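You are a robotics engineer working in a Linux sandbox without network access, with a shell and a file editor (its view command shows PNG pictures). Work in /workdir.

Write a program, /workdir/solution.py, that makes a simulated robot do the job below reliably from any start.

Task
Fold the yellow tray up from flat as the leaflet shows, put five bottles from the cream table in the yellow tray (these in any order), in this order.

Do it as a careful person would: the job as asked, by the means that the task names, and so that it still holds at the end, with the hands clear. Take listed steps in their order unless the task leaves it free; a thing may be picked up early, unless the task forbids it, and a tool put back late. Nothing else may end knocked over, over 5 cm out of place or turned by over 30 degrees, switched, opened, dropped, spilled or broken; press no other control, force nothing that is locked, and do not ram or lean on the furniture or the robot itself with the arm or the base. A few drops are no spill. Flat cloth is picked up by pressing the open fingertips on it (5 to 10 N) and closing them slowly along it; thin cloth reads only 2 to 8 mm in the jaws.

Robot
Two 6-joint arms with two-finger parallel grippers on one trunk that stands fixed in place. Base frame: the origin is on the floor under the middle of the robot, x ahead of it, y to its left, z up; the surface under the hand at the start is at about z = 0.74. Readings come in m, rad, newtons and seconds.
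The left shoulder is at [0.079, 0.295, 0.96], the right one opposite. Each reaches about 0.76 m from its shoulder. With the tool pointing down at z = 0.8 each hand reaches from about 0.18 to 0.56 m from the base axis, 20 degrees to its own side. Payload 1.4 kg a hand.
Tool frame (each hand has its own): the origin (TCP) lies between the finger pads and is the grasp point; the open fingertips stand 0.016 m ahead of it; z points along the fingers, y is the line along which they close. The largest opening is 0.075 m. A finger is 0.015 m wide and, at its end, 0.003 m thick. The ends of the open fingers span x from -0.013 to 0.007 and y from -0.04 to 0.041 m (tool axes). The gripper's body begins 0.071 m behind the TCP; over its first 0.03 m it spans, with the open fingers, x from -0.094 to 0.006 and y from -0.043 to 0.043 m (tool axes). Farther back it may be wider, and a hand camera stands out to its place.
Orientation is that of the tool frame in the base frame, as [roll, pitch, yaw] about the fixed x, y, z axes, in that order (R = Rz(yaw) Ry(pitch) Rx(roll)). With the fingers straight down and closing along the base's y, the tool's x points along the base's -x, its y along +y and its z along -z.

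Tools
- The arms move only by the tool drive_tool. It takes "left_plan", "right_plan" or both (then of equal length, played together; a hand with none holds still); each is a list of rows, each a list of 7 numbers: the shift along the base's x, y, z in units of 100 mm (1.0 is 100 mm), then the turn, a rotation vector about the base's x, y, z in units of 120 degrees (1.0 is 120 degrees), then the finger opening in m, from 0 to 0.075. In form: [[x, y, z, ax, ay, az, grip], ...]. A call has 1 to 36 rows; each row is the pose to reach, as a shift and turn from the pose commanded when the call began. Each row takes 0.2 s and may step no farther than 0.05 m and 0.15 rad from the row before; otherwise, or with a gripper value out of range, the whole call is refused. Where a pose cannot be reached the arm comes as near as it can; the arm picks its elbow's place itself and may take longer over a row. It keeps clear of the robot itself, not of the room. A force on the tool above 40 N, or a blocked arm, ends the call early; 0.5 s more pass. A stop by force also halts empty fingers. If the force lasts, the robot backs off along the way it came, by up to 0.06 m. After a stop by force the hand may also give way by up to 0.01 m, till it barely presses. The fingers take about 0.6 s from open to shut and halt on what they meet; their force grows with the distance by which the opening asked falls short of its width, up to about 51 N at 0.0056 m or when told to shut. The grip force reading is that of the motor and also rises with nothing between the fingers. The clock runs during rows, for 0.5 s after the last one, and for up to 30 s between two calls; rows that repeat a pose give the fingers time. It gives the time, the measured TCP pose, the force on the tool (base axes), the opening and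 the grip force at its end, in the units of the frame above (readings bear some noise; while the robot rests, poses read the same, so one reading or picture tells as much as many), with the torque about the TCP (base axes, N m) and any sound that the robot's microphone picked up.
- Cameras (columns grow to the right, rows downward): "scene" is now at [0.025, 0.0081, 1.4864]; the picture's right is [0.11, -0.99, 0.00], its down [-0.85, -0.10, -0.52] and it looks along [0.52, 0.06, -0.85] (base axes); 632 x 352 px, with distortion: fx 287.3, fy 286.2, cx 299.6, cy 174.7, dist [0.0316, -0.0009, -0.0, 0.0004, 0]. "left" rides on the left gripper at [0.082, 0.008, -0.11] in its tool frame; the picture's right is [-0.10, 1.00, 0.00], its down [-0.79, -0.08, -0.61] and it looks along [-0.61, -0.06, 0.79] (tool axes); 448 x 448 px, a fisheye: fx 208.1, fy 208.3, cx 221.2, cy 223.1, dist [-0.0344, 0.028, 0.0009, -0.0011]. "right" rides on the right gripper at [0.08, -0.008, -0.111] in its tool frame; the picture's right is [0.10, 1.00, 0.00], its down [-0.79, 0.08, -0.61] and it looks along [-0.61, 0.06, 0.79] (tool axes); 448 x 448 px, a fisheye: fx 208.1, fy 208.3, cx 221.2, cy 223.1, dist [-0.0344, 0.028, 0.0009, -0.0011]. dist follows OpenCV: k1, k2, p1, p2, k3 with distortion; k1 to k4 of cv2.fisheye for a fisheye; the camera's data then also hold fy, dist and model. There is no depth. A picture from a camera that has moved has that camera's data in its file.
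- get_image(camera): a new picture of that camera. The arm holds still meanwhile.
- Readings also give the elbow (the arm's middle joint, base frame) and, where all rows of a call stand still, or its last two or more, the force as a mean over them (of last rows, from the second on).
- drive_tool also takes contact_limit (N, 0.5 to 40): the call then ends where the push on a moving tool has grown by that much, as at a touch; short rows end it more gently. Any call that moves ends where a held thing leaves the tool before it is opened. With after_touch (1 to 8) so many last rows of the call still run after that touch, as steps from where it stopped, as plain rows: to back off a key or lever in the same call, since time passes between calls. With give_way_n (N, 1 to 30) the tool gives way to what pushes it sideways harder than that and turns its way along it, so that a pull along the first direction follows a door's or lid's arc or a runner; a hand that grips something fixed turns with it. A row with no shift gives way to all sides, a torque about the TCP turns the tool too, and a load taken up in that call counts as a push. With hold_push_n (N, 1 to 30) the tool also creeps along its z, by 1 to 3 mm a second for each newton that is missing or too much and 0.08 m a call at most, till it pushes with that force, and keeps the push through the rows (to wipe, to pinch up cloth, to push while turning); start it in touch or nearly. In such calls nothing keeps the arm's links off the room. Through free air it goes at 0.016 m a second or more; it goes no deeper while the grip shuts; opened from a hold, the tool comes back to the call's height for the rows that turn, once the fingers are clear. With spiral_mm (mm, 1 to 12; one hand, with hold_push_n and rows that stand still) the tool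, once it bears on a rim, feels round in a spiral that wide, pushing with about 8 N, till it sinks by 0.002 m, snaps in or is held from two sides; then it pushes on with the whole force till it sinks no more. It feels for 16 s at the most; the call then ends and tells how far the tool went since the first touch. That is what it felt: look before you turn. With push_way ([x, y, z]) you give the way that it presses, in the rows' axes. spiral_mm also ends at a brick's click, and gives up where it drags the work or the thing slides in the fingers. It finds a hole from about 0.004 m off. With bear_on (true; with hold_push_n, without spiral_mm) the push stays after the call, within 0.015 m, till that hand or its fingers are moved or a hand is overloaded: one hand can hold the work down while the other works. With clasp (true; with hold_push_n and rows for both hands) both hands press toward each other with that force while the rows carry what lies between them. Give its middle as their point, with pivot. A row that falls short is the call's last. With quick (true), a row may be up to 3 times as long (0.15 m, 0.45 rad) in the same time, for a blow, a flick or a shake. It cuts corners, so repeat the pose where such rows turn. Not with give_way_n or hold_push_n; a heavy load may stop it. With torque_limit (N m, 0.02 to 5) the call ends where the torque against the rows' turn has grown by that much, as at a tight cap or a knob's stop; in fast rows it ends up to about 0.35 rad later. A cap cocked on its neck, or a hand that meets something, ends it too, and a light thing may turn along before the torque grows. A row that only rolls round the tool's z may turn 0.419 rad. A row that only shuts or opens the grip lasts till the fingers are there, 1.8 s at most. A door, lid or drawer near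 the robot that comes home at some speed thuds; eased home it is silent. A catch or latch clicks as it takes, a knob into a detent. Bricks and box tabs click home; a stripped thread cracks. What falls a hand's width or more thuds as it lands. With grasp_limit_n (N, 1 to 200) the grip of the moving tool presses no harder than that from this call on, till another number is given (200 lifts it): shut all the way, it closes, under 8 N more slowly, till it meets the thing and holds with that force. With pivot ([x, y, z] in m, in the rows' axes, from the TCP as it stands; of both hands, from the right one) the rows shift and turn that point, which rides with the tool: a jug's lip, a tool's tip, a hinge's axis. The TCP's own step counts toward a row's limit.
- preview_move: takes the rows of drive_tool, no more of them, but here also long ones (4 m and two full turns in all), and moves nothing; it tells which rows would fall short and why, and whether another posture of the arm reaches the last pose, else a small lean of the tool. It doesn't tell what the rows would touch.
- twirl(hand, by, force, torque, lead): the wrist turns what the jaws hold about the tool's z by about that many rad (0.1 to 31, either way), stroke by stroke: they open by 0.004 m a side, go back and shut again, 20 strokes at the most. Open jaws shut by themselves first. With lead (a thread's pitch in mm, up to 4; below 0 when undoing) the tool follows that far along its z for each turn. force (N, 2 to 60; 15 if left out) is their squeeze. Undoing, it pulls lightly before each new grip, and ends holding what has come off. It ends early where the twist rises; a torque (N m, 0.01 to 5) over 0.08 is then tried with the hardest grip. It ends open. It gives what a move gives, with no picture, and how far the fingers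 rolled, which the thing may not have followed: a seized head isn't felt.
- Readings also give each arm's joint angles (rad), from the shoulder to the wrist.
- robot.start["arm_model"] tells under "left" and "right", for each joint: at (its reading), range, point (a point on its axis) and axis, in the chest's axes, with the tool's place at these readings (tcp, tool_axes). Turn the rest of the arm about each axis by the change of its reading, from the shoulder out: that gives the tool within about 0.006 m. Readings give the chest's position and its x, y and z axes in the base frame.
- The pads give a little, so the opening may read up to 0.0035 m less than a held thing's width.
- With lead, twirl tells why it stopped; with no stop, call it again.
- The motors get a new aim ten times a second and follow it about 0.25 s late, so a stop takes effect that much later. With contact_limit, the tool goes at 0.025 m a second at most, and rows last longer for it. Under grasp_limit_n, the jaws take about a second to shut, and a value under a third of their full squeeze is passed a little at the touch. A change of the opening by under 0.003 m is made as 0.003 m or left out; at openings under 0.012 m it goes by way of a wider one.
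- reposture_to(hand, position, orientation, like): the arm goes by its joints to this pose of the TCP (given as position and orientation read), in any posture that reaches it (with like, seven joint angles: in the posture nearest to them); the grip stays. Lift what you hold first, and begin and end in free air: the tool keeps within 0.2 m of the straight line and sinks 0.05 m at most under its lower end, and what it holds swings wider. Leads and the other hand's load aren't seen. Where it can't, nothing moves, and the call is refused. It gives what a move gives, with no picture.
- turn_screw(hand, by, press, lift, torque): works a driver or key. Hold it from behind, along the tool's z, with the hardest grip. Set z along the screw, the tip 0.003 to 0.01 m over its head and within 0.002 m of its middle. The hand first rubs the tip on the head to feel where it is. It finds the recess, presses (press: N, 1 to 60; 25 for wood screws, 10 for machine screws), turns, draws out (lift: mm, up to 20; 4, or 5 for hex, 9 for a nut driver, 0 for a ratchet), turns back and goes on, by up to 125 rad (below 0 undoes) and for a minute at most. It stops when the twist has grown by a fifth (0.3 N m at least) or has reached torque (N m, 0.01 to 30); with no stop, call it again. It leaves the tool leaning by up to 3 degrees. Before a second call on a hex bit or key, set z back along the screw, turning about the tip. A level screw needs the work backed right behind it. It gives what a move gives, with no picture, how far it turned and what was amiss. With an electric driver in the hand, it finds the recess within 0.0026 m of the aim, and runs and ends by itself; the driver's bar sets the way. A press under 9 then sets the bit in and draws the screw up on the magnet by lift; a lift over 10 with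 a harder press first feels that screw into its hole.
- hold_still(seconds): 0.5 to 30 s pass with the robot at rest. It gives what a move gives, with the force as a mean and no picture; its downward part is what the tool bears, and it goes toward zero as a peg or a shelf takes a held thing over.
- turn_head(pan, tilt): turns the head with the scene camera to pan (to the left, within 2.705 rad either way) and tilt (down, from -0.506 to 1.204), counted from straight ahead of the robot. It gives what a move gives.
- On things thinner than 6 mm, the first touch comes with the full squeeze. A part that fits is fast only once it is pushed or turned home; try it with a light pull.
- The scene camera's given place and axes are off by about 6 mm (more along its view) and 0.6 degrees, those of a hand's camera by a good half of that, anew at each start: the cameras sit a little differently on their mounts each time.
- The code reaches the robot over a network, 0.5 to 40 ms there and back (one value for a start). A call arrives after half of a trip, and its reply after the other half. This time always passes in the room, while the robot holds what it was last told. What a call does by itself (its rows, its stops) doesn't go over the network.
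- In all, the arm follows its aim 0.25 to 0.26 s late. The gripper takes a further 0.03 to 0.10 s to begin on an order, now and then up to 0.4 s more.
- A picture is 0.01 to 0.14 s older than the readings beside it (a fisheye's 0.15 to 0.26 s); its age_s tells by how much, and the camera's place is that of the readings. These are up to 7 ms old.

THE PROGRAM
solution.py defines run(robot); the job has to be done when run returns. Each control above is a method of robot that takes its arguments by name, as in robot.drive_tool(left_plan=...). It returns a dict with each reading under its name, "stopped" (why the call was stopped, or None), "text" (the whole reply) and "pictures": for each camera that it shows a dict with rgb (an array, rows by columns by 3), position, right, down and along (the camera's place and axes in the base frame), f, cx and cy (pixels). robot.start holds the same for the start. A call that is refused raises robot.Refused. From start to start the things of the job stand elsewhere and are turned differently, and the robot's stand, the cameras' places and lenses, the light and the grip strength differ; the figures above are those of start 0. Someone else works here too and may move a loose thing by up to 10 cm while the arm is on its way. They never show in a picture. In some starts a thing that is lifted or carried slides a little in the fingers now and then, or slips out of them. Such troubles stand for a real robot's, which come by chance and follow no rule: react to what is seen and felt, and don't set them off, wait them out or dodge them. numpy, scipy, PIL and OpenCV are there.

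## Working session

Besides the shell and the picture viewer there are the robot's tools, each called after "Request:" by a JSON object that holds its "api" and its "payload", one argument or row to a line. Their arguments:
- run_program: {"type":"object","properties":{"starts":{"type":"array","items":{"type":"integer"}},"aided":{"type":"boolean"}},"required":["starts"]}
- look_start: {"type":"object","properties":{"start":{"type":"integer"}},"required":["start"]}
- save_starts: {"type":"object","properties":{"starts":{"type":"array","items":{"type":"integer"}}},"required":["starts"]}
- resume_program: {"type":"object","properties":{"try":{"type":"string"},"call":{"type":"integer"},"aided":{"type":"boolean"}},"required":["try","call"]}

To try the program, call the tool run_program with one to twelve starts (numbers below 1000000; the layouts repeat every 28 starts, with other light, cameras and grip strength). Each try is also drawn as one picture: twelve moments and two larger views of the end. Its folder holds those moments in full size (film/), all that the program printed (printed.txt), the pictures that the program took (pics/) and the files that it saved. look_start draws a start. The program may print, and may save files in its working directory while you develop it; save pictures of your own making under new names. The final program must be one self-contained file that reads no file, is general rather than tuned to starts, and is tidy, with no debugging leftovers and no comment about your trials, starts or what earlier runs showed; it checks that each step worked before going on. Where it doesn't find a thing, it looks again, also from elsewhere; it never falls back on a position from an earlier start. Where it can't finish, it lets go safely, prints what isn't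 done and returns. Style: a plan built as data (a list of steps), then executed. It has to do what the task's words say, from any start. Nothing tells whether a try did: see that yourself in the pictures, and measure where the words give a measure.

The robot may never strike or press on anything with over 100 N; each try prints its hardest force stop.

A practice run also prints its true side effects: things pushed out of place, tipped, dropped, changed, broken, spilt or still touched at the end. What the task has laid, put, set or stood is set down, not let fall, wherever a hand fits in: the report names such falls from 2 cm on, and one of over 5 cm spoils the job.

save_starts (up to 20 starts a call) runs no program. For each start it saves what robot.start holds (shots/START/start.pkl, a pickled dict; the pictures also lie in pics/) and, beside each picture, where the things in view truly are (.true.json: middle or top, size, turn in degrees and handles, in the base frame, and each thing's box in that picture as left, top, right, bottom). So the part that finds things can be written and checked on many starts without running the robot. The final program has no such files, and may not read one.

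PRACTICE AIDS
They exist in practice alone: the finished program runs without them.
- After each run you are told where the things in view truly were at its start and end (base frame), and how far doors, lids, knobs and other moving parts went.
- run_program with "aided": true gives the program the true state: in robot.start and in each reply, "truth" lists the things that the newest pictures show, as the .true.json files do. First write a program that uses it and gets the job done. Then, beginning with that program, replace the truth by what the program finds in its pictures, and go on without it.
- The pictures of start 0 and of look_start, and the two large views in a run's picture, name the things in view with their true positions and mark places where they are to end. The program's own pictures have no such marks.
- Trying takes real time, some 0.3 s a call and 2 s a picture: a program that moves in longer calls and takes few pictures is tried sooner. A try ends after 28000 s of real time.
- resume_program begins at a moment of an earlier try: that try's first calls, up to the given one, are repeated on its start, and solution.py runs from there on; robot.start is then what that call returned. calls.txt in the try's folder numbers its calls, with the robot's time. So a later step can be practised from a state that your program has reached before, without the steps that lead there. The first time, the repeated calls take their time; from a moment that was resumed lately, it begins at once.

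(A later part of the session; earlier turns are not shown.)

Request:
{"api": "run_program", "payload": {
  "starts": [10,11,12,13,15,16,17,18,20,21,22,23],
  "aided": true
}}

```text
start 10: the program ran to its end; ended at 817 s after 341 calls; force stops 0; side effects: none; picture: runs/084_start10/film.png
truly, at the start (base frame, m): yellow tray middle [0.441, 0.21, 0.741], turned 109.0 degrees; bottle middle [0.527, -0.14, 0.778], turned -98.0 degrees; yellow tray inside top [0.437, 0.209, 0.743], turned 109.0 degrees; bottle middle [0.382, 0.499, 0.778], turned -111.0 degrees; bottle middle [0.428, -0.133, 0.778], turned -155.0 degrees; bottle middle [0.463, 0.511, 0.778], turned 26.0 degrees; bottle middle [0.637, 0.4, 0.778], turned 91.0 degrees; yellow tray right back ear middle [0.307, 0.312, 0.741], turned to 0.0 degrees (shut 90.0, open 0.0); yellow tray right outer wall middle [0.395, 0.34, 0.741], turned to 0.0 degrees (shut 90.0, open 0.0); yellow tray right wall top middle [0.386, 0.365, 0.741], turned to 0.0 degrees (shut 90.0, open 0.0); yellow tray right inner wall middle [0.377, 0.391, 0.741], turned to 0.0 degrees (shut 90.0, open 0.0); yellow tray left back ear middle [0.401, 0.047, 0.741], turned to 0.0 degrees (shut 90.0, open 0.0); yellow tray back wall middle [0.353, 0.179, 0.741], turned to 0.0 degrees (shut 90.0, open 0.0); yellow tray right front ear middle [0.481, 0.373, 0.741], turned to 0.0 degrees (shut 90.0, open 0.0); yellow tray front wall middle [0.529, 0.241, 0.741], turned to 0.0 degrees (shut 90.0, open 0.0); yellow tray left wall top middle [0.496, 0.054, 0.741], turned to 0.0 degrees (shut 90.0, open 0.0)
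truly, at the end (base frame, m): yellow tray middle [0.44, 0.201, 0.741], turned 74.0 degrees; bottle middle [0.527, -0.14, 0.778], turned -98.0 degrees; yellow tray inside top [0.436, 0.202, 0.743], turned 74.0 degrees; bottle middle [0.382, 0.499, 0.778], turned -111.0 degrees; bottle middle [0.428, -0.133, 0.778], turned -155.0 degrees; bottle middle [0.463, 0.511, 0.778], turned 26.0 degrees; bottle middle [0.637, 0.4, 0.778], turned 91.0 degrees; yellow tray back wall middle [0.373, 0.22, 0.766], turned to 89.2 degrees (shut 90.0, open 0.0); yellow tray right back ear middle [0.432, 0.318, 0.765], turned to 89.6 degrees (shut 90.0, open 0.0); yellow tray right wall top middle [0.47, 0.307, 0.79], turned to 81.1 degrees (shut 90.0, open 0.0); yellow tray right inner wall middle [0.469, 0.304, 0.767], turned to 97.9 degrees (shut 90.0, open 0.0); yellow tray right outer wall middle [0.47, 0.31, 0.766], turned to 89.5 degrees (shut 90.0, open 0.0); yellow tray left back ear middle [0.371, 0.101, 0.765], turned to 81.0 degrees (shut 90.0, open 0.0); yellow tray front wall middle [0.507, 0.182, 0.766], turned to 89.3 degrees (shut 90.0, open 0.0); yellow tray left inner wall middle [0.401, 0.062, 0.781], turned to 60.5 degrees (shut 90.0, open 0.0); yellow tray left front ear middle [0.447, 0.08, 0.765], turned to 81.3 degrees (shut 90.0, open 0.0)
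truly, parts that move: yellow tray right back ear turns from 90 (shut) to 0 (open) degrees: 0 at the start, 0 to 132.8 on the way, 89.6 at the end; yellow tray right outer wall turns from 90 (shut) to 0 (open) degrees: 0 at the start, 0 to 90.9 on the way, 89.5 at the end; yellow tray right wall top turns from 90 (shut) to 0 (open) degrees: 0 at the start, 0 to 99.3 on the way, 81.1 at the end; yellow tray right inner wall turns from 90 (shut) to 0 (open) degrees: 0 at the start, 0 to 103.9 on the way, 97.9 at the end; yellow tray left back ear turns from 90 (shut) to 0 (open) degrees: 0 at the start, 0 to 128.1 on the way, 81 at the end; yellow tray back wall turns from 90 (shut) to 0 (open) degrees: 0 at the start, 0 to 91.9 on the way, 89.2 at the end; yellow tray right front ear turns from 90 (shut) to 0 (open) degrees: 0 at the start, -1.3 to 137.8 on the way, 89.6 at the end; yellow tray front wall turns from 90 (shut) to 0 (open) degrees: 0 at the start, 0 to 137 on the way, 89.3 at the end

start 11: the program ran to its end; ended at 902 s after 405 calls; force stops 0; side effects: stall tray is still touched; stall tray back is still touched; picture: runs/084_start11/film.png
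truly, at the start (base frame, m): yellow tray middle [0.445, 0.022, 0.741], turned 73.0 degrees; bottle middle [0.482, 0.411, 0.778], turned 124.0 degrees; yellow tray inside top [0.441, 0.023, 0.743], turned 73.0 degrees; bottle middle [0.339, 0.297, 0.778], turned -64.0 degrees; bottle middle [0.403, -0.212, 0.778], turned -179.0 degrees; bottle middle [0.594, -0.218, 0.778], turned -86.0 degrees; bottle middle [0.414, 0.366, 0.778], turned 17.0 degrees; yellow tray left back ear middle [0.317, -0.087, 0.741], turned to 0.0 degrees (shut 90.0, open 0.0); yellow tray back wall middle [0.356, 0.048, 0.741], turned to 0.0 degrees (shut 90.0, open 0.0); yellow tray left outer wall middle [0.406, -0.11, 0.741], turned to -0.0 degrees (shut 90.0, open 0.0); yellow tray left wall top middle [0.398, -0.136, 0.741], turned to 0.0 degrees (shut 90.0, open 0.0); yellow tray left inner wall middle [0.39, -0.162, 0.741], turned to 0.0 degrees (shut 90.0, open 0.0); yellow tray right back ear middle [0.397, 0.183, 0.742], turned to 0.0 degrees (shut 90.0, open 0.0); yellow tray left front ear middle [0.493, -0.139, 0.741], turned to 0.0 degrees (shut 90.0, open 0.0); yellow tray right outer wall middle [0.484, 0.154, 0.742], turned to 0.0 degrees (shut 90.0, open 0.0); yellow tray right wall top middle [0.492, 0.18, 0.742], turned to 0.0 degrees (shut 90.0, open 0.0)
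truly, at the end (base frame, m): yellow tray middle [0.396, 0.024, 0.741], turned 87.0 degrees; bottle middle [0.472, -0.245, 0.778], turned 149.0 degrees; yellow tray inside top [0.392, 0.024, 0.743], turned 87.0 degrees; bottle middle [0.339, 0.297, 0.778], turned -64.0 degrees; bottle middle [0.594, -0.218, 0.778], turned -86.0 degrees; bottle middle [0.414, 0.366, 0.778], turned 17.0 degrees; yellow tray left outer wall middle [0.389, -0.112, 0.749], turned to 17.0 degrees (shut 90.0, open 0.0); yellow tray left back ear middle [0.353, -0.085, 0.763], turned to 87.4 degrees (shut 90.0, open 0.0); yellow tray left inner wall middle [0.388, -0.122, 0.781], turned to 51.8 degrees (shut 90.0, open 0.0); yellow tray left front ear middle [0.429, -0.089, 0.764], turned to 87.8 degrees (shut 90.0, open 0.0); yellow tray left wall top middle [0.388, -0.136, 0.759], turned to 57.6 degrees (shut 90.0, open 0.0); yellow tray back wall middle [0.328, 0.028, 0.766], turned to 91.6 degrees (shut 90.0, open 0.0); yellow tray right inner wall middle [0.402, 0.131, 0.766], turned to 86.3 degrees (shut 90.0, open 0.0); yellow tray right outer wall middle [0.402, 0.138, 0.766], turned to 89.4 degrees (shut 90.0, open 0.0); yellow tray right wall top middle [0.402, 0.134, 0.789], turned to 92.8 degrees (shut 90.0, open 0.0); yellow tray front wall middle [0.465, 0.021, 0.766], turned to 90.3 degrees (shut 90.0, open 0.0)
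truly, parts that move: yellow tray left back ear turns from 90 (shut) to 0 (open) degrees: 0 at the start, 0 to 124.7 on the way, 87.4 at the end; yellow tray back wall turns from 90 (shut) to 0 (open) degrees: 0 at the start, 0 to 91.9 on the way, 91.6 at the end; yellow tray left outer wall turns from 90 (shut) to 0 (open) degrees: -0 at the start, -0 to 90.6 on the way, 17 at the end; yellow tray left wall top turns from 90 (shut) to 0 (open) degrees: 0 at the start, 0 to 103.1 on the way, 57.6 at the end; yellow tray left inner wall turns from 90 (shut) to 0 (open) degrees: 0 at the start, 0 to 110 on the way, 51.8 at the end; yellow tray right back ear turns from 90 (shut) to 0 (open) degrees: 0 at the start, 0 to 132.9 on the way, 89.6 at the end; yellow tray left front ear turns from 90 (shut) to 0 (open) degrees: 0 at the start, -1.1 to 132 on the way, 87.8 at the end; yellow tray right outer wall turns from 90 (shut) to 0 (open) degrees: 0 at the start, 0 to 90.6 on the way, 89.4 at the end

start 12: the program ran to its end; ended at 862 s after 377 calls; force stops 0; side effects: stall tray is still touched; stall tray front is still touched; stall tray right inner is still touched; picture: runs/084_start12/film.png
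truly, at the start (base frame, m): yellow tray middle [0.44, 0.169, 0.741], turned -78.0 degrees; bottle middle [0.318, 0.4, 0.778], turned -117.0 degrees; yellow tray inside top [0.444, 0.169, 0.743], turned -78.0 degrees; bottle middle [0.398, -0.184, 0.778], turned 169.0 degrees; bottle middle [0.512, 0.443, 0.778], turned 76.0 degrees; bottle middle [0.531, -0.14, 0.778], turned -120.0 degrees; bottle middle [0.424, 0.447, 0.778], turned 9.0 degrees; yellow tray left front ear middle [0.322, 0.288, 0.741], turned to 0.0 degrees (shut 90.0, open 0.0); yellow tray right front ear middle [0.378, 0.013, 0.741], turned to 0.0 degrees (shut 90.0, open 0.0); yellow tray left outer wall middle [0.413, 0.303, 0.741], turned to 0.0 degrees (shut 90.0, open 0.0); yellow tray left wall top middle [0.407, 0.33, 0.741], turned to 0.0 degrees (shut 90.0, open 0.0); yellow tray left inner wall middle [0.402, 0.356, 0.741], turned to 0.0 degrees (shut 90.0, open 0.0); yellow tray front wall middle [0.349, 0.15, 0.741], turned to 0.0 degrees (shut 90.0, open 0.0); yellow tray right wall top middle [0.473, 0.007, 0.741], turned to 0.0 degrees (shut 90.0, open 0.0); yellow tray right outer wall middle [0.468, 0.034, 0.741], turned to 0.0 degrees (shut 90.0, open 0.0); yellow tray right inner wall middle [0.479, -0.019, 0.741], turned to 0.0 degrees (shut 90.0, open 0.0)
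truly, at the end (base frame, m): yellow tray middle [0.369, 0.149, 0.741], turned -97.0 degrees; bottle middle [0.577, 0.439, 0.778], turned -74.0 degrees; yellow tray inside top [0.373, 0.148, 0.743], turned -97.0 degrees; bottle middle [0.616, 0.336, 0.778], turned 49.0 degrees; bottle middle [0.318, 0.4, 0.778], turned -117.0 degrees; bottle middle [0.531, -0.14, 0.778], turned -120.0 degrees; bottle middle [0.398, -0.184, 0.778], turned 169.0 degrees; yellow tray right inner wall middle [0.357, 0.048, 0.769], turned to 86.6 degrees (shut 90.0, open 0.0); yellow tray right outer wall middle [0.356, 0.035, 0.766], turned to 88.3 degrees (shut 90.0, open 0.0); yellow tray right wall top middle [0.356, 0.038, 0.79], turned to 76.9 degrees (shut 90.0, open 0.0); yellow tray right front ear middle [0.319, 0.043, 0.763], turned to 89.6 degrees (shut 90.0, open 0.0); yellow tray front wall middle [0.301, 0.156, 0.766], turned to 91.6 degrees (shut 90.0, open 0.0); yellow tray left inner wall middle [0.381, 0.254, 0.766], turned to 85.8 degrees (shut 90.0, open 0.0); yellow tray left outer wall middle [0.382, 0.261, 0.766], turned to 89.4 degrees (shut 90.0, open 0.0); yellow tray left wall top middle [0.381, 0.258, 0.789], turned to 93.4 degrees (shut 90.0, open 0.0); yellow tray back wall middle [0.438, 0.141, 0.766], turned to 88.7 degrees (shut 90.0, open 0.0)
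truly, parts that move: yellow tray left front ear turns from 90 (shut) to 0 (open) degrees: 0 at the start, 0 to 132.4 on the way, 89.6 at the end; yellow tray right front ear turns from 90 (shut) to 0 (open) degrees: 0 at the start, 0 to 131 on the way, 89.6 at the end; yellow tray left outer wall turns from 90 (shut) to 0 (open) degrees: 0 at the start, 0 to 90.7 on the way, 89.4 at the end; yellow tray left wall top turns from 90 (shut) to 0 (open) degrees: 0 at the start, 0 to 99.2 on the way, 93.4 at the end; yellow tray left inner wall turns from 90 (shut) to 0 (open) degrees: 0 at the start, 0 to 110.3 on the way, 85.8 at the end; yellow tray front wall turns from 90 (shut) to 0 (open) degrees: 0 at the start, 0 to 91.6 on the way, 91.6 at the end; yellow tray right wall top turns from 90 (shut) to 0 (open) degrees: 0 at the start, 0 to 100 on the way, 76.9 at the end; yellow tray right outer wall turns from 90 (shut) to 0 (open) degrees: 0 at the start, 0 to 90.6 on the way, 88.3 at the end

start 13: the program ran to its end; ended at 907 s after 355 calls; force stops 0; side effects: none; picture: runs/084_start13/film.png
truly, at the start (base frame, m): yellow tray middle [0.46, 0.138, 0.741], turned 93.0 degrees; bottle middle [0.476, 0.45, 0.778], turned 23.0 degrees; yellow tray inside top [0.456, 0.138, 0.743], turned 93.0 degrees; bottle middle [0.526, 0.378, 0.778], turned 120.0 degrees; bottle middle [0.434, -0.155, 0.778], turned -141.0 degrees; bottle middle [0.339, 0.394, 0.778], turned -90.0 degrees; bottle middle [0.563, -0.129, 0.778], turned -64.0 degrees; yellow tray left back ear middle [0.376, -0.008, 0.741], turned to 0.0 degrees (shut 90.0, open 0.0); yellow tray right back ear middle [0.361, 0.273, 0.741], turned to 0.0 degrees (shut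 90.0, open 0.0); yellow tray back wall middle [0.367, 0.133, 0.741], turned to 0.0 degrees (shut 90.0, open 0.0); yellow tray left wall top middle [0.469, -0.027, 0.741], turned to 0.0 degrees (shut 90.0, open 0.0); yellow tray right outer wall middle [0.453, 0.275, 0.741], turned to 0.0 degrees (shut 90.0, open 0.0); yellow tray left outer wall middle [0.468, 0.0, 0.741], turned to 0.0 degrees (shut 90.0, open 0.0); yellow tray left inner wall middle [0.471, -0.054, 0.741], turned to 0.0 degrees (shut 90.0, open 0.0); yellow tray right wall top middle [0.451, 0.302, 0.741], turned to 0.0 degrees (shut 90.0, open 0.0); yellow tray right inner wall middle [0.45, 0.329, 0.741], turned to 0.0 degrees (shut 90.0, open 0.0)
truly, at the end (base frame, m): yellow tray middle [0.522, 0.12, 0.741], turned 84.0 degrees; bottle middle [0.487, 0.057, 0.781], turned 106.0 degrees; yellow tray inside top [0.518, 0.12, 0.743], turned 84.0 degrees; bottle middle [0.5, 0.185, 0.781], turned -113.0 degrees; bottle middle [0.556, 0.184, 0.781], turned 15.0 degrees; bottle middle [0.537, 0.055, 0.781], turned -95.0 degrees; bottle middle [0.52, 0.123, 0.781], turned -46.0 degrees; deer card middle [0.353, -0.352, 0.824], turned -90.0 degrees; fish card middle [0.415, -0.43, 0.824], turned -90.0 degrees; yellow tray back wall middle [0.454, 0.127, 0.766], turned to 89.6 degrees (shut 90.0, open 0.0); yellow tray right wall top middle [0.534, 0.229, 0.79], turned to 80.8 degrees (shut 90.0, open 0.0); yellow tray right inner wall middle [0.534, 0.226, 0.767], turned to 98.2 degrees (shut 90.0, open 0.0); car card middle [0.471, -0.508, 0.824], turned -90.0 degrees; yellow tray left wall top middle [0.511, 0.01, 0.789], turned to 92.9 degrees (shut 90.0, open 0.0); yellow tray left inner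 wall middle [0.511, 0.014, 0.766], turned to 86.3 degrees (shut 90.0, open 0.0); yellow tray left outer wall middle [0.51, 0.007, 0.766], turned to 89.4 degrees (shut 90.0, open 0.0)
truly, parts that move: yellow tray left back ear turns from 90 (shut) to 0 (open) degrees: 0 at the start, 0 to 126.3 on the way, 89.6 at the end; yellow tray right back ear turns from 90 (shut) to 0 (open) degrees: 0 at the start, 0 to 130.8 on the way, 89.6 at the end; yellow tray back wall turns from 90 (shut) to 0 (open) degrees: 0 at the start, 0 to 91.9 on the way, 89.6 at the end; yellow tray left wall top turns from 90 (shut) to 0 (open) degrees: 0 at the start, 0 to 99.9 on the way, 92.9 at the end; yellow tray right outer wall turns from 90 (shut) to 0 (open) degrees: 0 at the start, 0 to 90.8 on the way, 89.5 at the end; yellow tray left outer wall turns from 90 (shut) to 0 (open) degrees: 0 at the start, 0 to 90.6 on the way, 89.4 at the end; yellow tray left inner wall turns from 90 (shut) to 0 (open) degrees: 0 at the start, 0 to 108.9 on the way, 86.3 at the end; yellow tray right wall top turns from 90 (shut) to 0 (open) degrees: 0 at the start, 0 to 98.7 on the way, 80.8 at the end

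start 15: the program ran to its end; ended at 782 s after 306 calls; force stops 0; side effects: stall tray is still touched; stall tray front is still touched; stall tray left inner is still touched; picture: runs/084_start15/film.png
truly, at the start (base frame, m): yellow tray middle [0.511, 0.031, 0.741], turned -85.0 degrees; bottle middle [0.599, 0.306, 0.778], turned 94.0 degrees; yellow tray inside top [0.515, 0.031, 0.743], turned -85.0 degrees; bottle middle [0.339, -0.227, 0.778], turned 158.0 degrees; bottle middle [0.472, 0.334, 0.778], turned -7.0 degrees; bottle middle [0.512, -0.271, 0.778], turned -123.0 degrees; bottle middle [0.412, 0.365, 0.778], turned -89.0 degrees; yellow tray right front ear middle [0.432, -0.117, 0.741], turned to 0.0 degrees (shut 90.0, open 0.0); yellow tray left front ear middle [0.407, 0.163, 0.741], turned to 0.0 degrees (shut 90.0, open 0.0); yellow tray front wall middle [0.419, 0.023, 0.741], turned to 0.0 degrees (shut 90.0, open 0.0); yellow tray left inner wall middle [0.494, 0.222, 0.741], turned to 0.0 degrees (shut 90.0, open 0.0); yellow tray left wall top middle [0.497, 0.195, 0.741], turned to 0.0 degrees (shut 90.0, open 0.0); yellow tray left outer wall middle [0.499, 0.168, 0.741], turned to 0.0 degrees (shut 90.0, open 0.0); yellow tray right outer wall middle [0.523, -0.106, 0.741], turned to 0.0 degrees (shut 90.0, open 0.0); yellow tray right wall top middle [0.526, -0.133, 0.741], turned to 0.0 degrees (shut 90.0, open 0.0); yellow tray right inner wall middle [0.528, -0.16, 0.741], turned to 0.0 degrees (shut 90.0, open 0.0)
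truly, at the end (base frame, m): yellow tray middle [0.452, 0.05, 0.741], turned -81.0 degrees; bottle middle [0.511, 0.304, 0.778], turned -2.0 degrees; yellow tray inside top [0.456, 0.05, 0.743], turned -81.0 degrees; bottle middle [0.303, 0.33, 0.778], turned -119.0 degrees; bottle middle [0.599, 0.306, 0.778], turned 94.0 degrees; bottle middle [0.339, -0.227, 0.778], turned 158.0 degrees; yellow tray left inner wall middle [0.435, 0.157, 0.789], turned to 18.8 degrees (shut 90.0, open 0.0); yellow tray left wall top middle [0.431, 0.183, 0.784], turned to 94.0 degrees (shut 90.0, open 0.0); yellow tray left outer wall middle [0.432, 0.174, 0.762], turned to 58.7 degrees (shut 90.0, open 0.0); yellow tray right front ear middle [0.432, -0.066, 0.764], turned to 86.9 degrees (shut 90.0, open 0.0); yellow tray left front ear middle [0.397, 0.153, 0.764], turned to 88.2 degrees (shut 90.0, open 0.0); yellow tray left back ear middle [0.475, 0.161, 0.767], turned to 96.7 degrees (shut 90.0, open 0.0); yellow tray front wall middle [0.384, 0.039, 0.766], turned to 90.7 degrees (shut 90.0, open 0.0); yellow tray right outer wall middle [0.473, -0.082, 0.755], turned to 35.3 degrees (shut 90.0, open 0.0); yellow tray right wall top middle [0.476, -0.104, 0.771], turned to 0.9 degrees (shut 90.0, open 0.0); yellow tray right back ear middle [0.509, -0.054, 0.767], turned to 87.0 degrees (shut 90.0, open 0.0)
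truly, parts that move: yellow tray right front ear turns from 90 (shut) to 0 (open) degrees: 0 at the start, 0 to 129.2 on the way, 86.9 at the end; yellow tray left front ear turns from 90 (shut) to 0 (open) degrees: 0 at the start, 0 to 132.1 on the way, 88.2 at the end; yellow tray front wall turns from 90 (shut) to 0 (open) degrees: 0 at the start, 0 to 91.9 on the way, 90.7 at the end; yellow tray left inner wall turns from 90 (shut) to 0 (open) degrees: 0 at the start, 0 to 112.7 on the way, 18.8 at the end; yellow tray left wall top turns from 90 (shut) to 0 (open) degrees: 0 at the start, 0 to 98.8 on the way, 94 at the end; yellow tray left outer wall turns from 90 (shut) to 0 (open) degrees: 0 at the start, 0 to 91 on the way, 58.7 at the end; yellow tray right outer wall turns from 90 (shut) to 0 (open) degrees: 0 at the start, 0 to 38.8 on the way, 35.3 at the end; yellow tray right wall top turns from 90 (shut) to 0 (open) degrees: 0 at the start, 0 to 8.1 on the way, 0.9 at the end

start 16: the program ran to its end; ended at 1049 s after 407 calls; force stops 0; side effects: stall tray is still touched; stall tray front is still touched; stall tray left inner is still touched; picture: runs/084_start16/film.png
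truly, at the start (base frame, m): yellow tray middle [0.485, 0.247, 0.741], turned -96.0 degrees; bottle middle [0.35, 0.493, 0.778], turned -105.0 degrees; yellow tray inside top [0.489, 0.247, 0.743], turned -96.0 degrees; bottle middle [0.572, 0.481, 0.778], turned 96.0 degrees; bottle middle [0.376, 0.429, 0.778], turned -6.0 degrees; bottle middle [0.587, -0.083, 0.778], turned -97.0 degrees; bottle middle [0.363, -0.058, 0.778], turned 156.0 degrees; yellow tray left front ear middle [0.409, 0.397, 0.741], turned to 0.0 degrees (shut 90.0, open 0.0); yellow tray right front ear middle [0.379, 0.117, 0.741], turned to 0.0 degrees (shut 90.0, open 0.0); yellow tray front wall middle [0.393, 0.257, 0.741], turned to 0.0 degrees (shut 90.0, open 0.0); yellow tray left outer wall middle [0.5, 0.384, 0.741], turned to 0.0 degrees (shut 90.0, open 0.0); yellow tray left wall top middle [0.503, 0.411, 0.741], turned to 0.0 degrees (shut 90.0, open 0.0); yellow tray right inner wall middle [0.465, 0.057, 0.741], turned to 0.0 degrees (shut 90.0, open 0.0); yellow tray left inner wall middle [0.506, 0.438, 0.741], turned to 0.0 degrees (shut 90.0, open 0.0); yellow tray right wall top middle [0.468, 0.083, 0.741], turned to 0.0 degrees (shut 90.0, open 0.0); yellow tray right outer wall middle [0.471, 0.111, 0.741], turned to 0.0 degrees (shut 90.0, open 0.0)
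truly, at the end (base frame, m): yellow tray middle [0.487, 0.147, 0.741], turned -96.0 degrees; bottle middle [0.33, -0.138, 0.778], turned 66.0 degrees; yellow tray inside top [0.491, 0.147, 0.743], turned -96.0 degrees; bottle middle [0.615, 0.486, 0.778], turned 69.0 degrees; bottle middle [0.437, -0.167, 0.778], turned -169.0 degrees; yellow tray left inner wall middle [0.502, 0.276, 0.782], turned to 53.5 degrees (shut 90.0, open 0.0); yellow tray left front ear middle [0.46, 0.256, 0.764], turned to 99.0 degrees (shut 90.0, open 0.0); yellow tray left outer wall middle [0.502, 0.28, 0.755], turned to 33.0 degrees (shut 90.0, open 0.0); yellow tray left wall top middle [0.504, 0.299, 0.771], turned to 74.0 degrees (shut 90.0, open 0.0); yellow tray left back ear middle [0.538, 0.247, 0.765], turned to 99.6 degrees (shut 90.0, open 0.0); yellow tray front wall middle [0.418, 0.155, 0.766], turned to 90.0 degrees (shut 90.0, open 0.0); yellow tray right front ear middle [0.436, 0.04, 0.764], turned to 85.9 degrees (shut 90.0, open 0.0); yellow tray right outer wall middle [0.472, 0.015, 0.755], turned to 34.6 degrees (shut 90.0, open 0.0); yellow tray right back ear middle [0.513, 0.031, 0.765], turned to 85.7 degrees (shut 90.0, open 0.0); yellow tray right wall top middle [0.469, -0.007, 0.771], turned to 0.9 degrees (shut 90.0, open 0.0); yellow tray back wall middle [0.556, 0.14, 0.766], turned to 87.9 degrees (shut 90.0, open 0.0)
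truly, parts that move: yellow tray left front ear turns from 90 (shut) to 0 (open) degrees: 0 at the start, 0 to 132.7 on the way, 99 at the end; yellow tray right front ear turns from 90 (shut) to 0 (open) degrees: 0 at the start, 0 to 129.3 on the way, 85.9 at the end; yellow tray front wall turns from 90 (shut) to 0 (open) degrees: 0 at the start, 0 to 90.5 on the way, 90 at the end; yellow tray left outer wall turns from 90 (shut) to 0 (open) degrees: 0 at the start, 0 to 90.9 on the way, 33 at the end; yellow tray left wall top turns from 90 (shut) to 0 (open) degrees: 0 at the start, -0.1 to 99.3 on the way, 74 at the end; yellow tray right inner wall turns from 90 (shut) to 0 (open) degrees: 0 at the start, 0 to 6 on the way, 1 at the end; yellow tray left inner wall turns from 90 (shut) to 0 (open) degrees: 0 at the start, 0 to 112.8 on the way, 53.5 at the end; yellow tray right wall top turns from 90 (shut) to 0 (open) degrees: 0 at the start, 0 to 7 on the way, 0.9 at the end

start 17: the program ran to its end; ended at 971 s after 424 calls; force stops 0; side effects: stall tray is still touched; stall tray front is still touched; stall tray right inner is still touched; picture: runs/084_start17/film.png
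truly, at the start (base frame, m): yellow tray middle [0.44, 0.187, 0.741], turned -63.0 degrees; bottle middle [0.483, -0.172, 0.778], turned -114.0 degrees; yellow tray inside top [0.444, 0.189, 0.743], turned -63.0 degrees; bottle middle [0.605, 0.405, 0.778], turned 0.0 degrees; bottle middle [0.383, -0.177, 0.778], turned -179.0 degrees; bottle middle [0.344, 0.402, 0.778], turned -100.0 degrees; bottle middle [0.469, 0.427, 0.778], turned 93.0 degrees; deer card middle [0.353, -0.352, 0.824], turned -90.0 degrees; fish card middle [0.415, -0.43, 0.824], turned -90.0 degrees; car card middle [0.471, -0.508, 0.824], turned -90.0 degrees; yellow tray left front ear middle [0.295, 0.271, 0.741], turned to 0.0 degrees (shut 90.0, open 0.0); yellow tray left inner wall middle [0.354, 0.358, 0.741], turned to 0.0 degrees (shut 90.0, open 0.0); yellow tray left wall top middle [0.366, 0.334, 0.741], turned to 0.0 degrees (shut 90.0, open 0.0); yellow tray left outer wall middle [0.378, 0.31, 0.741], turned to 0.0 degrees (shut 90.0, open 0.0); yellow tray front wall middle [0.357, 0.145, 0.741], turned to 0.0 degrees (shut 90.0, open 0.0); yellow tray left back ear middle [0.459, 0.354, 0.741], turned to 0.0 degrees (shut 90.0, open 0.0)
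truly, at the end (base frame, m): yellow tray middle [0.413, 0.097, 0.741], turned -103.0 degrees; bottle middle [0.344, 0.437, 0.778], turned -139.0 degrees; yellow tray inside top [0.416, 0.096, 0.743], turned -103.0 degrees; bottle middle [0.605, 0.405, 0.778], turned 0.0 degrees; bottle middle [0.383, -0.177, 0.778], turned -179.0 degrees; bottle middle [0.469, 0.427, 0.778], turned 93.0 degrees; bottle middle [0.483, -0.172, 0.778], turned -114.0 degrees; yellow tray right inner wall middle [0.385, -0.025, 0.784], turned to 42.8 degrees (shut 90.0, open 0.0); yellow tray right wall top middle [0.38, -0.049, 0.774], turned to 81.4 degrees (shut 90.0, open 0.0); yellow tray right front ear middle [0.351, -0.003, 0.763], turned to 88.1 degrees (shut 90.0, open 0.0); yellow tray right outer wall middle [0.383, -0.032, 0.756], turned to 37.3 degrees (shut 90.0, open 0.0); yellow tray right back ear middle [0.426, -0.021, 0.765], turned to 85.1 degrees (shut 90.0, open 0.0); yellow tray front wall middle [0.346, 0.112, 0.766], turned to 91.6 degrees (shut 90.0, open 0.0); yellow tray left inner wall middle [0.436, 0.201, 0.767], turned to 98.4 degrees (shut 90.0, open 0.0); yellow tray left outer wall middle [0.437, 0.208, 0.766], turned to 89.5 degrees (shut 90.0, open 0.0); yellow tray left wall top middle [0.437, 0.205, 0.79], turned to 80.7 degrees (shut 90.0, open 0.0)
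truly, parts that move: yellow tray left front ear turns from 90 (shut) to 0 (open) degrees: 0 at the start, 0 to 131.9 on the way, 89.6 at the end; yellow tray left inner wall turns from 90 (shut) to 0 (open) degrees: 0 at the start, 0 to 111.5 on the way, 98.4 at the end; yellow tray left wall top turns from 90 (shut) to 0 (open) degrees: 0 at the start, -0.2 to 98.7 on the way, 80.7 at the end; yellow tray left outer wall turns from 90 (shut) to 0 (open) degrees: 0 at the start, 0 to 91 on the way, 89.5 at the end; yellow tray front wall turns from 90 (shut) to 0 (open) degrees: 0 at the start, 0 to 91.6 on the way, 91.6 at the end; yellow tray left back ear turns from 90 (shut) to 0 (open) degrees: 0 at the start, -1.3 to 129 on the way, 89.6 at the end; yellow tray right front ear turns from 90 (shut) to 0 (open) degrees: 0 at the start, 0 to 126.9 on the way, 88.1 at the end; yellow tray right outer wall turns from 90 (shut) to 0 (open) degrees: 0 at the start, 0 to 90.6 on the way, 37.3 at the end

start 18: the program ran to its end; ended at 863 s after 405 calls; force stops 0; side effects: stall tray is still touched; stall tray front is still touched; stall tray left inner is still touched; picture: runs/084_start18/film.png
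truly, at the start (base frame, m): yellow tray middle [0.456, 0.147, 0.741], turned -76.0 degrees; bottle middle [0.524, -0.19, 0.778], turned -105.0 degrees; yellow tray inside top [0.46, 0.148, 0.743], turned -76.0 degrees; bottle middle [0.607, 0.39, 0.778], turned 71.0 degrees; bottle middle [0.404, -0.167, 0.778], turned 152.0 degrees; bottle middle [0.496, 0.417, 0.778], turned 17.0 degrees; bottle middle [0.4, 0.44, 0.778], turned -107.0 degrees; yellow tray right front ear middle [0.402, -0.012, 0.741], turned to 0.0 degrees (shut 90.0, open 0.0); yellow tray left front ear middle [0.333, 0.26, 0.741], turned to 0.0 degrees (shut 90.0, open 0.0); yellow tray front wall middle [0.366, 0.124, 0.741], turned to 0.0 degrees (shut 90.0, open 0.0); yellow tray left outer wall middle [0.422, 0.28, 0.741], turned to 0.0 degrees (shut 90.0, open 0.0); yellow tray left wall top middle [0.416, 0.306, 0.741], turned to 0.0 degrees (shut 90.0, open 0.0); yellow tray left inner wall middle [0.409, 0.333, 0.741], turned to 0.0 degrees (shut 90.0, open 0.0); yellow tray right outer wall middle [0.49, 0.013, 0.741], turned to 0.0 degrees (shut 90.0, open 0.0); yellow tray right wall top middle [0.497, -0.013, 0.741], turned to 0.0 degrees (shut 90.0, open 0.0); yellow tray right inner wall middle [0.504, -0.039, 0.741], turned to 0.0 degrees (shut 90.0, open 0.0)
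truly, at the end (base frame, m): yellow tray middle [0.473, 0.069, 0.741], turned -104.0 degrees; bottle middle [0.524, -0.19, 0.778], turned -105.0 degrees; yellow tray inside top [0.476, 0.068, 0.743], turned -104.0 degrees; bottle middle [0.607, 0.39, 0.778], turned 71.0 degrees; bottle middle [0.404, -0.167, 0.778], turned 152.0 degrees; yellow tray left front ear middle [0.461, 0.184, 0.764], turned to 92.2 degrees (shut 90.0, open 0.0); yellow tray left inner wall middle [0.505, 0.201, 0.76], turned to 97.7 degrees (shut 90.0, open 0.0); yellow tray left outer wall middle [0.505, 0.202, 0.748], turned to 16.7 degrees (shut 90.0, open 0.0); yellow tray right front ear middle [0.409, -0.03, 0.764], turned to 87.2 degrees (shut 90.0, open 0.0); yellow tray left back ear middle [0.544, 0.163, 0.773], turned to 91.8 degrees (shut 90.0, open 0.0); yellow tray left wall top middle [0.511, 0.224, 0.759], turned to 71.9 degrees (shut 90.0, open 0.0); yellow tray front wall middle [0.406, 0.085, 0.766], turned to 90.8 degrees (shut 90.0, open 0.0); yellow tray right outer wall middle [0.441, -0.06, 0.756], turned to 35.7 degrees (shut 90.0, open 0.0); yellow tray right wall top middle [0.436, -0.082, 0.772], turned to 0.8 degrees (shut 90.0, open 0.0); yellow tray right back ear middle [0.492, -0.051, 0.773], turned to 86.9 degrees (shut 90.0, open 0.0); yellow tray right inner wall middle [0.43, -0.102, 0.788], turned to 0.9 degrees (shut 90.0, open 0.0)
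truly, parts that move: yellow tray right front ear turns from 90 (shut) to 0 (open) degrees: 0 at the start, 0 to 130.4 on the way, 87.2 at the end; yellow tray left front ear turns from 90 (shut) to 0 (open) degrees: 0 at the start, 0 to 132.9 on the way, 92.2 at the end; yellow tray front wall turns from 90 (shut) to 0 (open) degrees: 0 at the start, 0 to 92.1 on the way, 90.8 at the end; yellow tray left outer wall turns from 90 (shut) to 0 (open) degrees: 0 at the start, 0 to 91.2 on the way, 16.7 at the end; yellow tray left wall top turns from 90 (shut) to 0 (open) degrees: 0 at the start, 0 to 98.3 on the way, 71.9 at the end; yellow tray left inner wall turns from 90 (shut) to 0 (open) degrees: 0 at the start, 0 to 111.9 on the way, 97.7 at the end; yellow tray right outer wall turns from 90 (shut) to 0 (open) degrees: 0 at the start, 0 to 39.3 on the way, 35.7 at the end; yellow tray right wall top turns from 90 (shut) to 0 (open) degrees: 0 at the start, 0 to 8.3 on the way, 0.8 at the end

start 20: the program ran to its end; ended at 958 s after 395 calls; force stops 0; side effects: stall tray is still touched; stall tray front is still touched; stall tray right inner is still touched; picture: runs/084_start20/film.png
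truly, at the start (base frame, m): yellow tray middle [0.517, 0.173, 0.741], turned -84.0 degrees; bottle middle [0.402, -0.033, 0.778], turned -170.0 degrees; yellow tray inside top [0.521, 0.174, 0.743], turned -84.0 degrees; bottle middle [0.425, 0.432, 0.778], turned -124.0 degrees; bottle middle [0.728, 0.407, 0.778], turned 106.0 degrees; bottle middle [0.635, -0.069, 0.778], turned -105.0 degrees; bottle middle [0.489, 0.489, 0.778], turned 1.0 degrees; yellow tray left front ear middle [0.412, 0.304, 0.741], turned to 0.0 degrees (shut 90.0, open 0.0); yellow tray right front ear middle [0.44, 0.024, 0.741], turned to 0.0 degrees (shut 90.0, open 0.0); yellow tray front wall middle [0.425, 0.164, 0.741], turned to 0.0 degrees (shut 90.0, open 0.0); yellow tray left outer wall middle [0.504, 0.31, 0.741], turned to 0.0 degrees (shut 90.0, open 0.0); yellow tray left wall top middle [0.501, 0.337, 0.741], turned to 0.0 degrees (shut 90.0, open 0.0); yellow tray left inner wall middle [0.499, 0.364, 0.741], turned to 0.0 degrees (shut 90.0, open 0.0); yellow tray right wall top middle [0.534, 0.009, 0.741], turned to 0.0 degrees (shut 90.0, open 0.0); yellow tray right inner wall middle [0.536, -0.018, 0.741], turned to 0.0 degrees (shut 90.0, open 0.0); yellow tray right outer wall middle [0.531, 0.036, 0.741], turned to 0.0 degrees (shut 90.0, open 0.0)
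truly, at the end (base frame, m): yellow tray middle [0.455, 0.17, 0.741], turned -91.0 degrees; yellow tray inside top [0.459, 0.17, 0.743], turned -91.0 degrees; bottle middle [0.502, -0.169, 0.778], turned 157.0 degrees; bottle middle [0.582, 0.487, 0.778], turned 22.0 degrees; bottle middle [0.635, -0.069, 0.778], turned -105.0 degrees; bottle middle [0.728, 0.407, 0.778], turned 106.0 degrees; yellow tray right outer wall middle [0.452, 0.034, 0.75], turned to 19.4 degrees (shut 90.0, open 0.0); yellow tray right inner wall middle [0.452, 0.022, 0.784], turned to 47.4 degrees (shut 90.0, open 0.0); yellow tray right back ear middle [0.492, 0.058, 0.764], turned to 87.0 degrees (shut 90.0, open 0.0); yellow tray right front ear middle [0.415, 0.059, 0.763], turned to 87.5 degrees (shut 90.0, open 0.0); yellow tray right wall top middle [0.452, 0.011, 0.761], turned to 55.0 degrees (shut 90.0, open 0.0); yellow tray front wall middle [0.387, 0.171, 0.766], turned to 91.6 degrees (shut 90.0, open 0.0); yellow tray left inner wall middle [0.457, 0.276, 0.767], turned to 97.6 degrees (shut 90.0, open 0.0); yellow tray left outer wall middle [0.457, 0.284, 0.766], turned to 89.5 degrees (shut 90.0, open 0.0); yellow tray left wall top middle [0.457, 0.28, 0.79], turned to 81.4 degrees (shut 90.0, open 0.0); yellow tray back wall middle [0.524, 0.169, 0.766], turned to 89.7 degrees (shut 90.0, open 0.0)
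truly, parts that move: yellow tray left front ear turns from 90 (shut) to 0 (open) degrees: 0 at the start, 0 to 131.8 on the way, 89.6 at the end; yellow tray right front ear turns from 90 (shut) to 0 (open) degrees: 0 at the start, 0 to 128.8 on the way, 87.5 at the end; yellow tray front wall turns from 90 (shut) to 0 (open) degrees: 0 at the start, 0 to 92 on the way, 91.6 at the end; yellow tray left outer wall turns from 90 (shut) to 0 (open) degrees: 0 at the start, -0.2 to 90.7 on the way, 89.5 at the end; yellow tray left wall top turns from 90 (shut) to 0 (open) degrees: 0 at the start, 0 to 99.6 on the way, 81.4 at the end; yellow tray left inner wall turns from 90 (shut) to 0 (open) degrees: 0 at the start, 0 to 103.9 on the way, 97.6 at the end; yellow tray right wall top turns from 90 (shut) to 0 (open) degrees: 0 at the start, 0 to 99.6 on the way, 55 at the end; yellow tray right inner wall turns from 90 (shut) to 0 (open) degrees: 0 at the start, 0 to 85.4 on the way, 47.4 at the end

start 21: the program ran to its end; ended at 832 s after 333 calls; force stops 0; side effects: stall tray is still touched; picture: runs/084_start21/film.png
truly, at the start (base frame, m): yellow tray middle [0.527, 0.033, 0.741], turned -69.0 degrees; bottle middle [0.463, -0.251, 0.778], turned -151.0 degrees; yellow tray inside top [0.53, 0.035, 0.743], turned -69.0 degrees; bottle middle [0.437, 0.305, 0.778], turned -58.0 degrees; bottle middle [0.583, 0.314, 0.778], turned 95.0 degrees; bottle middle [0.562, -0.276, 0.778], turned -101.0 degrees; bottle middle [0.519, 0.314, 0.778], turned -19.0 degrees; yellow tray left front ear middle [0.39, 0.131, 0.741], turned to 0.0 degrees (shut 90.0, open 0.0); yellow tray left inner wall middle [0.457, 0.212, 0.741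], turned to 0.0 degrees (shut 90.0, open 0.0); yellow tray left wall top middle [0.466, 0.187, 0.741], turned to 0.0 degrees (shut 90.0, open 0.0); yellow tray left outer wall middle [0.476, 0.161, 0.741], turned to 0.0 degrees (shut 90.0, open 0.0); yellow tray front wall middle [0.44, -0.001, 0.741], turned to 0.0 degrees (shut 90.0, open 0.0); yellow tray right front ear middle [0.492, -0.131, 0.741], turned to 0.0 degrees (shut 90.0, open 0.0); yellow tray left back ear middle [0.561, 0.197, 0.741], turned to 0.0 degrees (shut 90.0, open 0.0); yellow tray right outer wall middle [0.577, -0.095, 0.741], turned to 0.0 degrees (shut 90.0, open 0.0); yellow tray right wall top middle [0.587, -0.12, 0.741], turned to 0.0 degrees (shut 90.0, open 0.0)
truly, at the end (base frame, m): yellow tray middle [0.497, 0.038, 0.742], turned -108.0 degrees; bottle middle [0.417, 0.343, 0.778], turned -37.0 degrees; yellow tray inside top [0.501, 0.037, 0.743], turned -108.0 degrees; bottle middle [0.661, 0.204, 0.778], turned -19.0 degrees; bottle middle [0.653, 0.341, 0.778], turned 95.0 degrees; bottle middle [0.562, -0.276, 0.778], turned -101.0 degrees; bottle middle [0.463, -0.251, 0.778], turned -151.0 degrees; yellow tray right front ear middle [0.409, -0.051, 0.777], turned to 86.7 degrees (shut 90.0, open 0.0); yellow tray front wall middle [0.418, 0.063, 0.762], turned to 56.6 degrees (shut 90.0, open 0.0); yellow tray left inner wall middle [0.536, 0.161, 0.793], turned to 57.1 degrees (shut 90.0, open 0.0); yellow tray left front ear middle [0.477, 0.16, 0.777], turned to 89.6 degrees (shut 90.0, open 0.0); yellow tray left wall top middle [0.543, 0.18, 0.777], turned to 49.0 degrees (shut 90.0, open 0.0); yellow tray left outer wall middle [0.537, 0.163, 0.757], turned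 to 41.2 degrees (shut 90.0, open 0.0); yellow tray left back ear middle [0.572, 0.133, 0.768], turned to 82.2 degrees (shut 90.0, open 0.0); yellow tray right outer wall middle [0.456, -0.089, 0.756], turned to 36.2 degrees (shut 90.0, open 0.0); yellow tray right wall top middle [0.449, -0.11, 0.772], turned to 0.9 degrees (shut 90.0, open 0.0)
truly, parts that move: yellow tray left front ear turns from 90 (shut) to 0 (open) degrees: 0 at the start, 0 to 128.5 on the way, 89.6 at the end; yellow tray left inner wall turns from 90 (shut) to 0 (open) degrees: 0 at the start, 0 to 111.5 on the way, 57.1 at the end; yellow tray left wall top turns from 90 (shut) to 0 (open) degrees: 0 at the start, 0 to 98.9 on the way, 49 at the end; yellow tray left outer wall turns from 90 (shut) to 0 (open) degrees: 0 at the start, 0 to 90.8 on the way, 41.2 at the end; yellow tray front wall turns from 90 (shut) to 0 (open) degrees: 0 at the start, 0 to 91.9 on the way, 56.6 at the end; yellow tray right front ear turns from 90 (shut) to 0 (open) degrees: 0 at the start, 0 to 131.1 on the way, 86.7 at the end; yellow tray left back ear turns from 90 (shut) to 0 (open) degrees: 0 at the start, -2.3 to 132.6 on the way, 82.2 at the end; yellow tray right outer wall turns from 90 (shut) to 0 (open) degrees: 0 at the start, 0 to 39.4 on the way, 36.2 at the end

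start 22: the program ran to its end; ended at 857 s after 359 calls; force stops 0; side effects: stall tray is still touched; stall tray front is still touched; stall tray right inner is still touched; picture: runs/084_start22/film.png
truly, at the start (base frame, m): yellow tray middle [0.509, 0.078, 0.741], turned -82.0 degrees; bottle middle [0.464, 0.362, 0.778], turned 93.0 degrees; yellow tray inside top [0.513, 0.078, 0.743], turned -82.0 degrees; bottle middle [0.58, -0.164, 0.778], turned -50.0 degrees; bottle middle [0.397, 0.402, 0.778], turned -74.0 degrees; bottle middle [0.449, -0.181, 0.778], turned -163.0 degrees; bottle middle [0.565, 0.295, 0.778], turned -25.0 degrees; yellow tray left front ear middle [0.398, 0.204, 0.741], turned to 0.0 degrees (shut 90.0, open 0.0); yellow tray right front ear middle [0.437, -0.074, 0.741], turned to 0.0 degrees (shut 90.0, open 0.0); yellow tray front wall middle [0.416, 0.065, 0.741], turned to 0.0 degrees (shut 90.0, open 0.0); yellow tray left inner wall middle [0.482, 0.268, 0.741], turned to 0.0 degrees (shut 90.0, open 0.0); yellow tray left wall top middle [0.486, 0.241, 0.741], turned to 0.0 degrees (shut 90.0, open 0.0); yellow tray left outer wall middle [0.49, 0.214, 0.741], turned to 0.0 degrees (shut 90.0, open 0.0); yellow tray right outer wall middle [0.528, -0.058, 0.741], turned to 0.0 degrees (shut 90.0, open 0.0); yellow tray right wall top middle [0.532, -0.085, 0.741], turned to 0.0 degrees (shut 90.0, open 0.0); yellow tray right inner wall middle [0.535, -0.112, 0.741], turned to 0.0 degrees (shut 90.0, open 0.0)
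truly, at the end (base frame, m): yellow tray middle [0.415, 0.118, 0.741], turned -99.0 degrees; bottle middle [0.643, 0.338, 0.778], turned -16.0 degrees; yellow tray inside top [0.418, 0.118, 0.743], turned -99.0 degrees; bottle middle [0.596, 0.396, 0.778], turned 87.0 degrees; bottle middle [0.397, 0.402, 0.778], turned -74.0 degrees; bottle middle [0.449, -0.181, 0.778], turned -163.0 degrees; bottle middle [0.58, -0.164, 0.778], turned -50.0 degrees; yellow tray right inner wall middle [0.395, -0.005, 0.785], turned to 41.6 degrees (shut 90.0, open 0.0); yellow tray right wall top middle [0.391, -0.029, 0.774], turned to 82.0 degrees (shut 90.0, open 0.0); yellow tray right outer wall middle [0.394, -0.012, 0.757], turned to 38.5 degrees (shut 90.0, open 0.0); yellow tray right front ear middle [0.36, 0.015, 0.763], turned to 88.2 degrees (shut 90.0, open 0.0); yellow tray right back ear middle [0.436, 0.001, 0.765], turned to 84.8 degrees (shut 90.0, open 0.0); yellow tray front wall middle [0.347, 0.129, 0.766], turned to 91.6 degrees (shut 90.0, open 0.0); yellow tray left inner wall middle [0.431, 0.223, 0.767], turned to 98.2 degrees (shut 90.0, open 0.0); yellow tray left outer wall middle [0.432, 0.23, 0.766], turned to 89.5 degrees (shut 90.0, open 0.0); yellow tray left wall top middle [0.432, 0.227, 0.79], turned to 80.8 degrees (shut 90.0, open 0.0)
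truly, parts that move: yellow tray left front ear turns from 90 (shut) to 0 (open) degrees: 0 at the start, 0 to 131.9 on the way, 89.6 at the end; yellow tray right front ear turns from 90 (shut) to 0 (open) degrees: 0 at the start, 0 to 129.4 on the way, 88.2 at the end; yellow tray front wall turns from 90 (shut) to 0 (open) degrees: 0 at the start, 0 to 91.9 on the way, 91.6 at the end; yellow tray left inner wall turns from 90 (shut) to 0 (open) degrees: 0 at the start, 0 to 110.3 on the way, 98.2 at the end; yellow tray left wall top turns from 90 (shut) to 0 (open) degrees: 0 at the start, 0 to 99 on the way, 80.8 at the end; yellow tray left outer wall turns from 90 (shut) to 0 (open) degrees: 0 at the start, 0 to 91.1 on the way, 89.5 at the end; yellow tray right outer wall turns from 90 (shut) to 0 (open) degrees: 0 at the start, 0 to 90.6 on the way, 38.5 at the end; yellow tray right wall top turns from 90 (shut) to 0 (open) degrees: 0 at the start, 0 to 99 on the way, 82 at the end

start 23: the program ran to its end; ended at 1362 s after 507 calls; force stops 0; side effects: stall tray is still touched; stall tray right front ear is still touched; stall tray back is still touched; stall tray right back ear is still touched; stall tray right inner is still touched; picture: runs/084_start23/film.png
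truly, at the start (base frame, m): yellow tray middle [0.553, 0.248, 0.741], turned 63.0 degrees; bottle middle [0.458, 0.464, 0.778], turned -107.0 degrees; yellow tray inside top [0.549, 0.25, 0.743], turned 63.0 degrees; bottle middle [0.639, 0.47, 0.778], turned 113.0 degrees; bottle middle [0.531, 0.491, 0.778], turned 14.0 degrees; bottle middle [0.485, -0.09, 0.778], turned -147.0 degrees; bottle middle [0.682, 0.025, 0.778], turned -123.0 degrees; yellow tray back wall middle [0.469, 0.29, 0.741], turned to 0.0 degrees (shut 90.0, open 0.0); yellow tray left back ear middle [0.407, 0.164, 0.741], turned to 0.0 degrees (shut 90.0, open 0.0); yellow tray left inner wall middle [0.466, 0.077, 0.741], turned to 0.0 degrees (shut 90.0, open 0.0); yellow tray left wall top middle [0.478, 0.101, 0.741], turned to 0.0 degrees (shut 90.0, open 0.0); yellow tray left outer wall middle [0.491, 0.125, 0.741], turned to 0.0 degrees (shut 90.0, open 0.0); yellow tray right back ear middle [0.534, 0.415, 0.741], turned to 0.0 degrees (shut 90.0, open 0.0); yellow tray left front ear middle [0.571, 0.081, 0.741], turned to 0.0 degrees (shut 90.0, open 0.0); deer card middle [0.403, -0.302, 0.824], turned -90.0 degrees; yellow tray right outer wall middle [0.614, 0.371, 0.741], turned to 0.0 degrees (shut 90.0, open 0.0)
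truly, at the end (base frame, m): yellow tray middle [0.499, 0.142, 0.741], turned 87.0 degrees; bottle middle [0.598, -0.109, 0.778], turned 110.0 degrees; yellow tray inside top [0.495, 0.142, 0.743], turned 87.0 degrees; bottle middle [0.372, -0.166, 0.778], turned -64.0 degrees; bottle middle [0.682, 0.025, 0.778], turned -123.0 degrees; yellow tray right outer wall middle [0.507, 0.275, 0.754], turned to 32.2 degrees (shut 90.0, open 0.0); yellow tray right back ear middle [0.466, 0.253, 0.765], turned to 91.2 degrees (shut 90.0, open 0.0); yellow tray right inner wall middle [0.507, 0.286, 0.793], turned to 64.4 degrees (shut 90.0, open 0.0); yellow tray right front ear middle [0.548, 0.249, 0.77], turned to 91.0 degrees (shut 90.0, open 0.0); yellow tray right wall top middle [0.508, 0.297, 0.77], turned to 27.3 degrees (shut 90.0, open 0.0); yellow tray back wall middle [0.43, 0.146, 0.766], turned to 89.0 degrees (shut 90.0, open 0.0); yellow tray left back ear middle [0.454, 0.033, 0.765], turned to 86.5 degrees (shut 90.0, open 0.0); yellow tray left outer wall middle [0.491, 0.009, 0.756], turned to 35.6 degrees (shut 90.0, open 0.0); yellow tray left wall top middle [0.49, -0.013, 0.772], turned to 0.9 degrees (shut 90.0, open 0.0); yellow tray left front ear middle [0.536, 0.028, 0.77], turned to 87.2 degrees (shut 90.0, open 0.0); yellow tray front wall middle [0.572, 0.138, 0.765], turned to 79.1 degrees (shut 90.0, open 0.0)
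truly, parts that move: yellow tray back wall turns from 90 (shut) to 0 (open) degrees: 0 at the start, 0 to 91.9 on the way, 89 at the end; yellow tray left back ear turns from 90 (shut) to 0 (open) degrees: 0 at the start, 0 to 129.1 on the way, 86.5 at the end; yellow tray left inner wall turns from 90 (shut) to 0 (open) degrees: 0 at the start, 0 to 7.1 on the way, 1 at the end; yellow tray left wall top turns from 90 (shut) to 0 (open) degrees: 0 at the start, 0 to 8.2 on the way, 0.9 at the end; yellow tray left outer wall turns from 90 (shut) to 0 (open) degrees: 0 at the start, -0.1 to 39.1 on the way, 35.6 at the end; yellow tray right back ear turns from 90 (shut) to 0 (open) degrees: 0 at the start, 0 to 130.7 on the way, 91.2 at the end; yellow tray left front ear turns from 90 (shut) to 0 (open) degrees: 0 at the start, -1.3 to 134.6 on the way, 87.2 at the end; yellow tray right outer wall turns from 90 (shut) to 0 (open) degrees: 0 at the start, 0 to 90.7 on the way, 32.2 at the end
```

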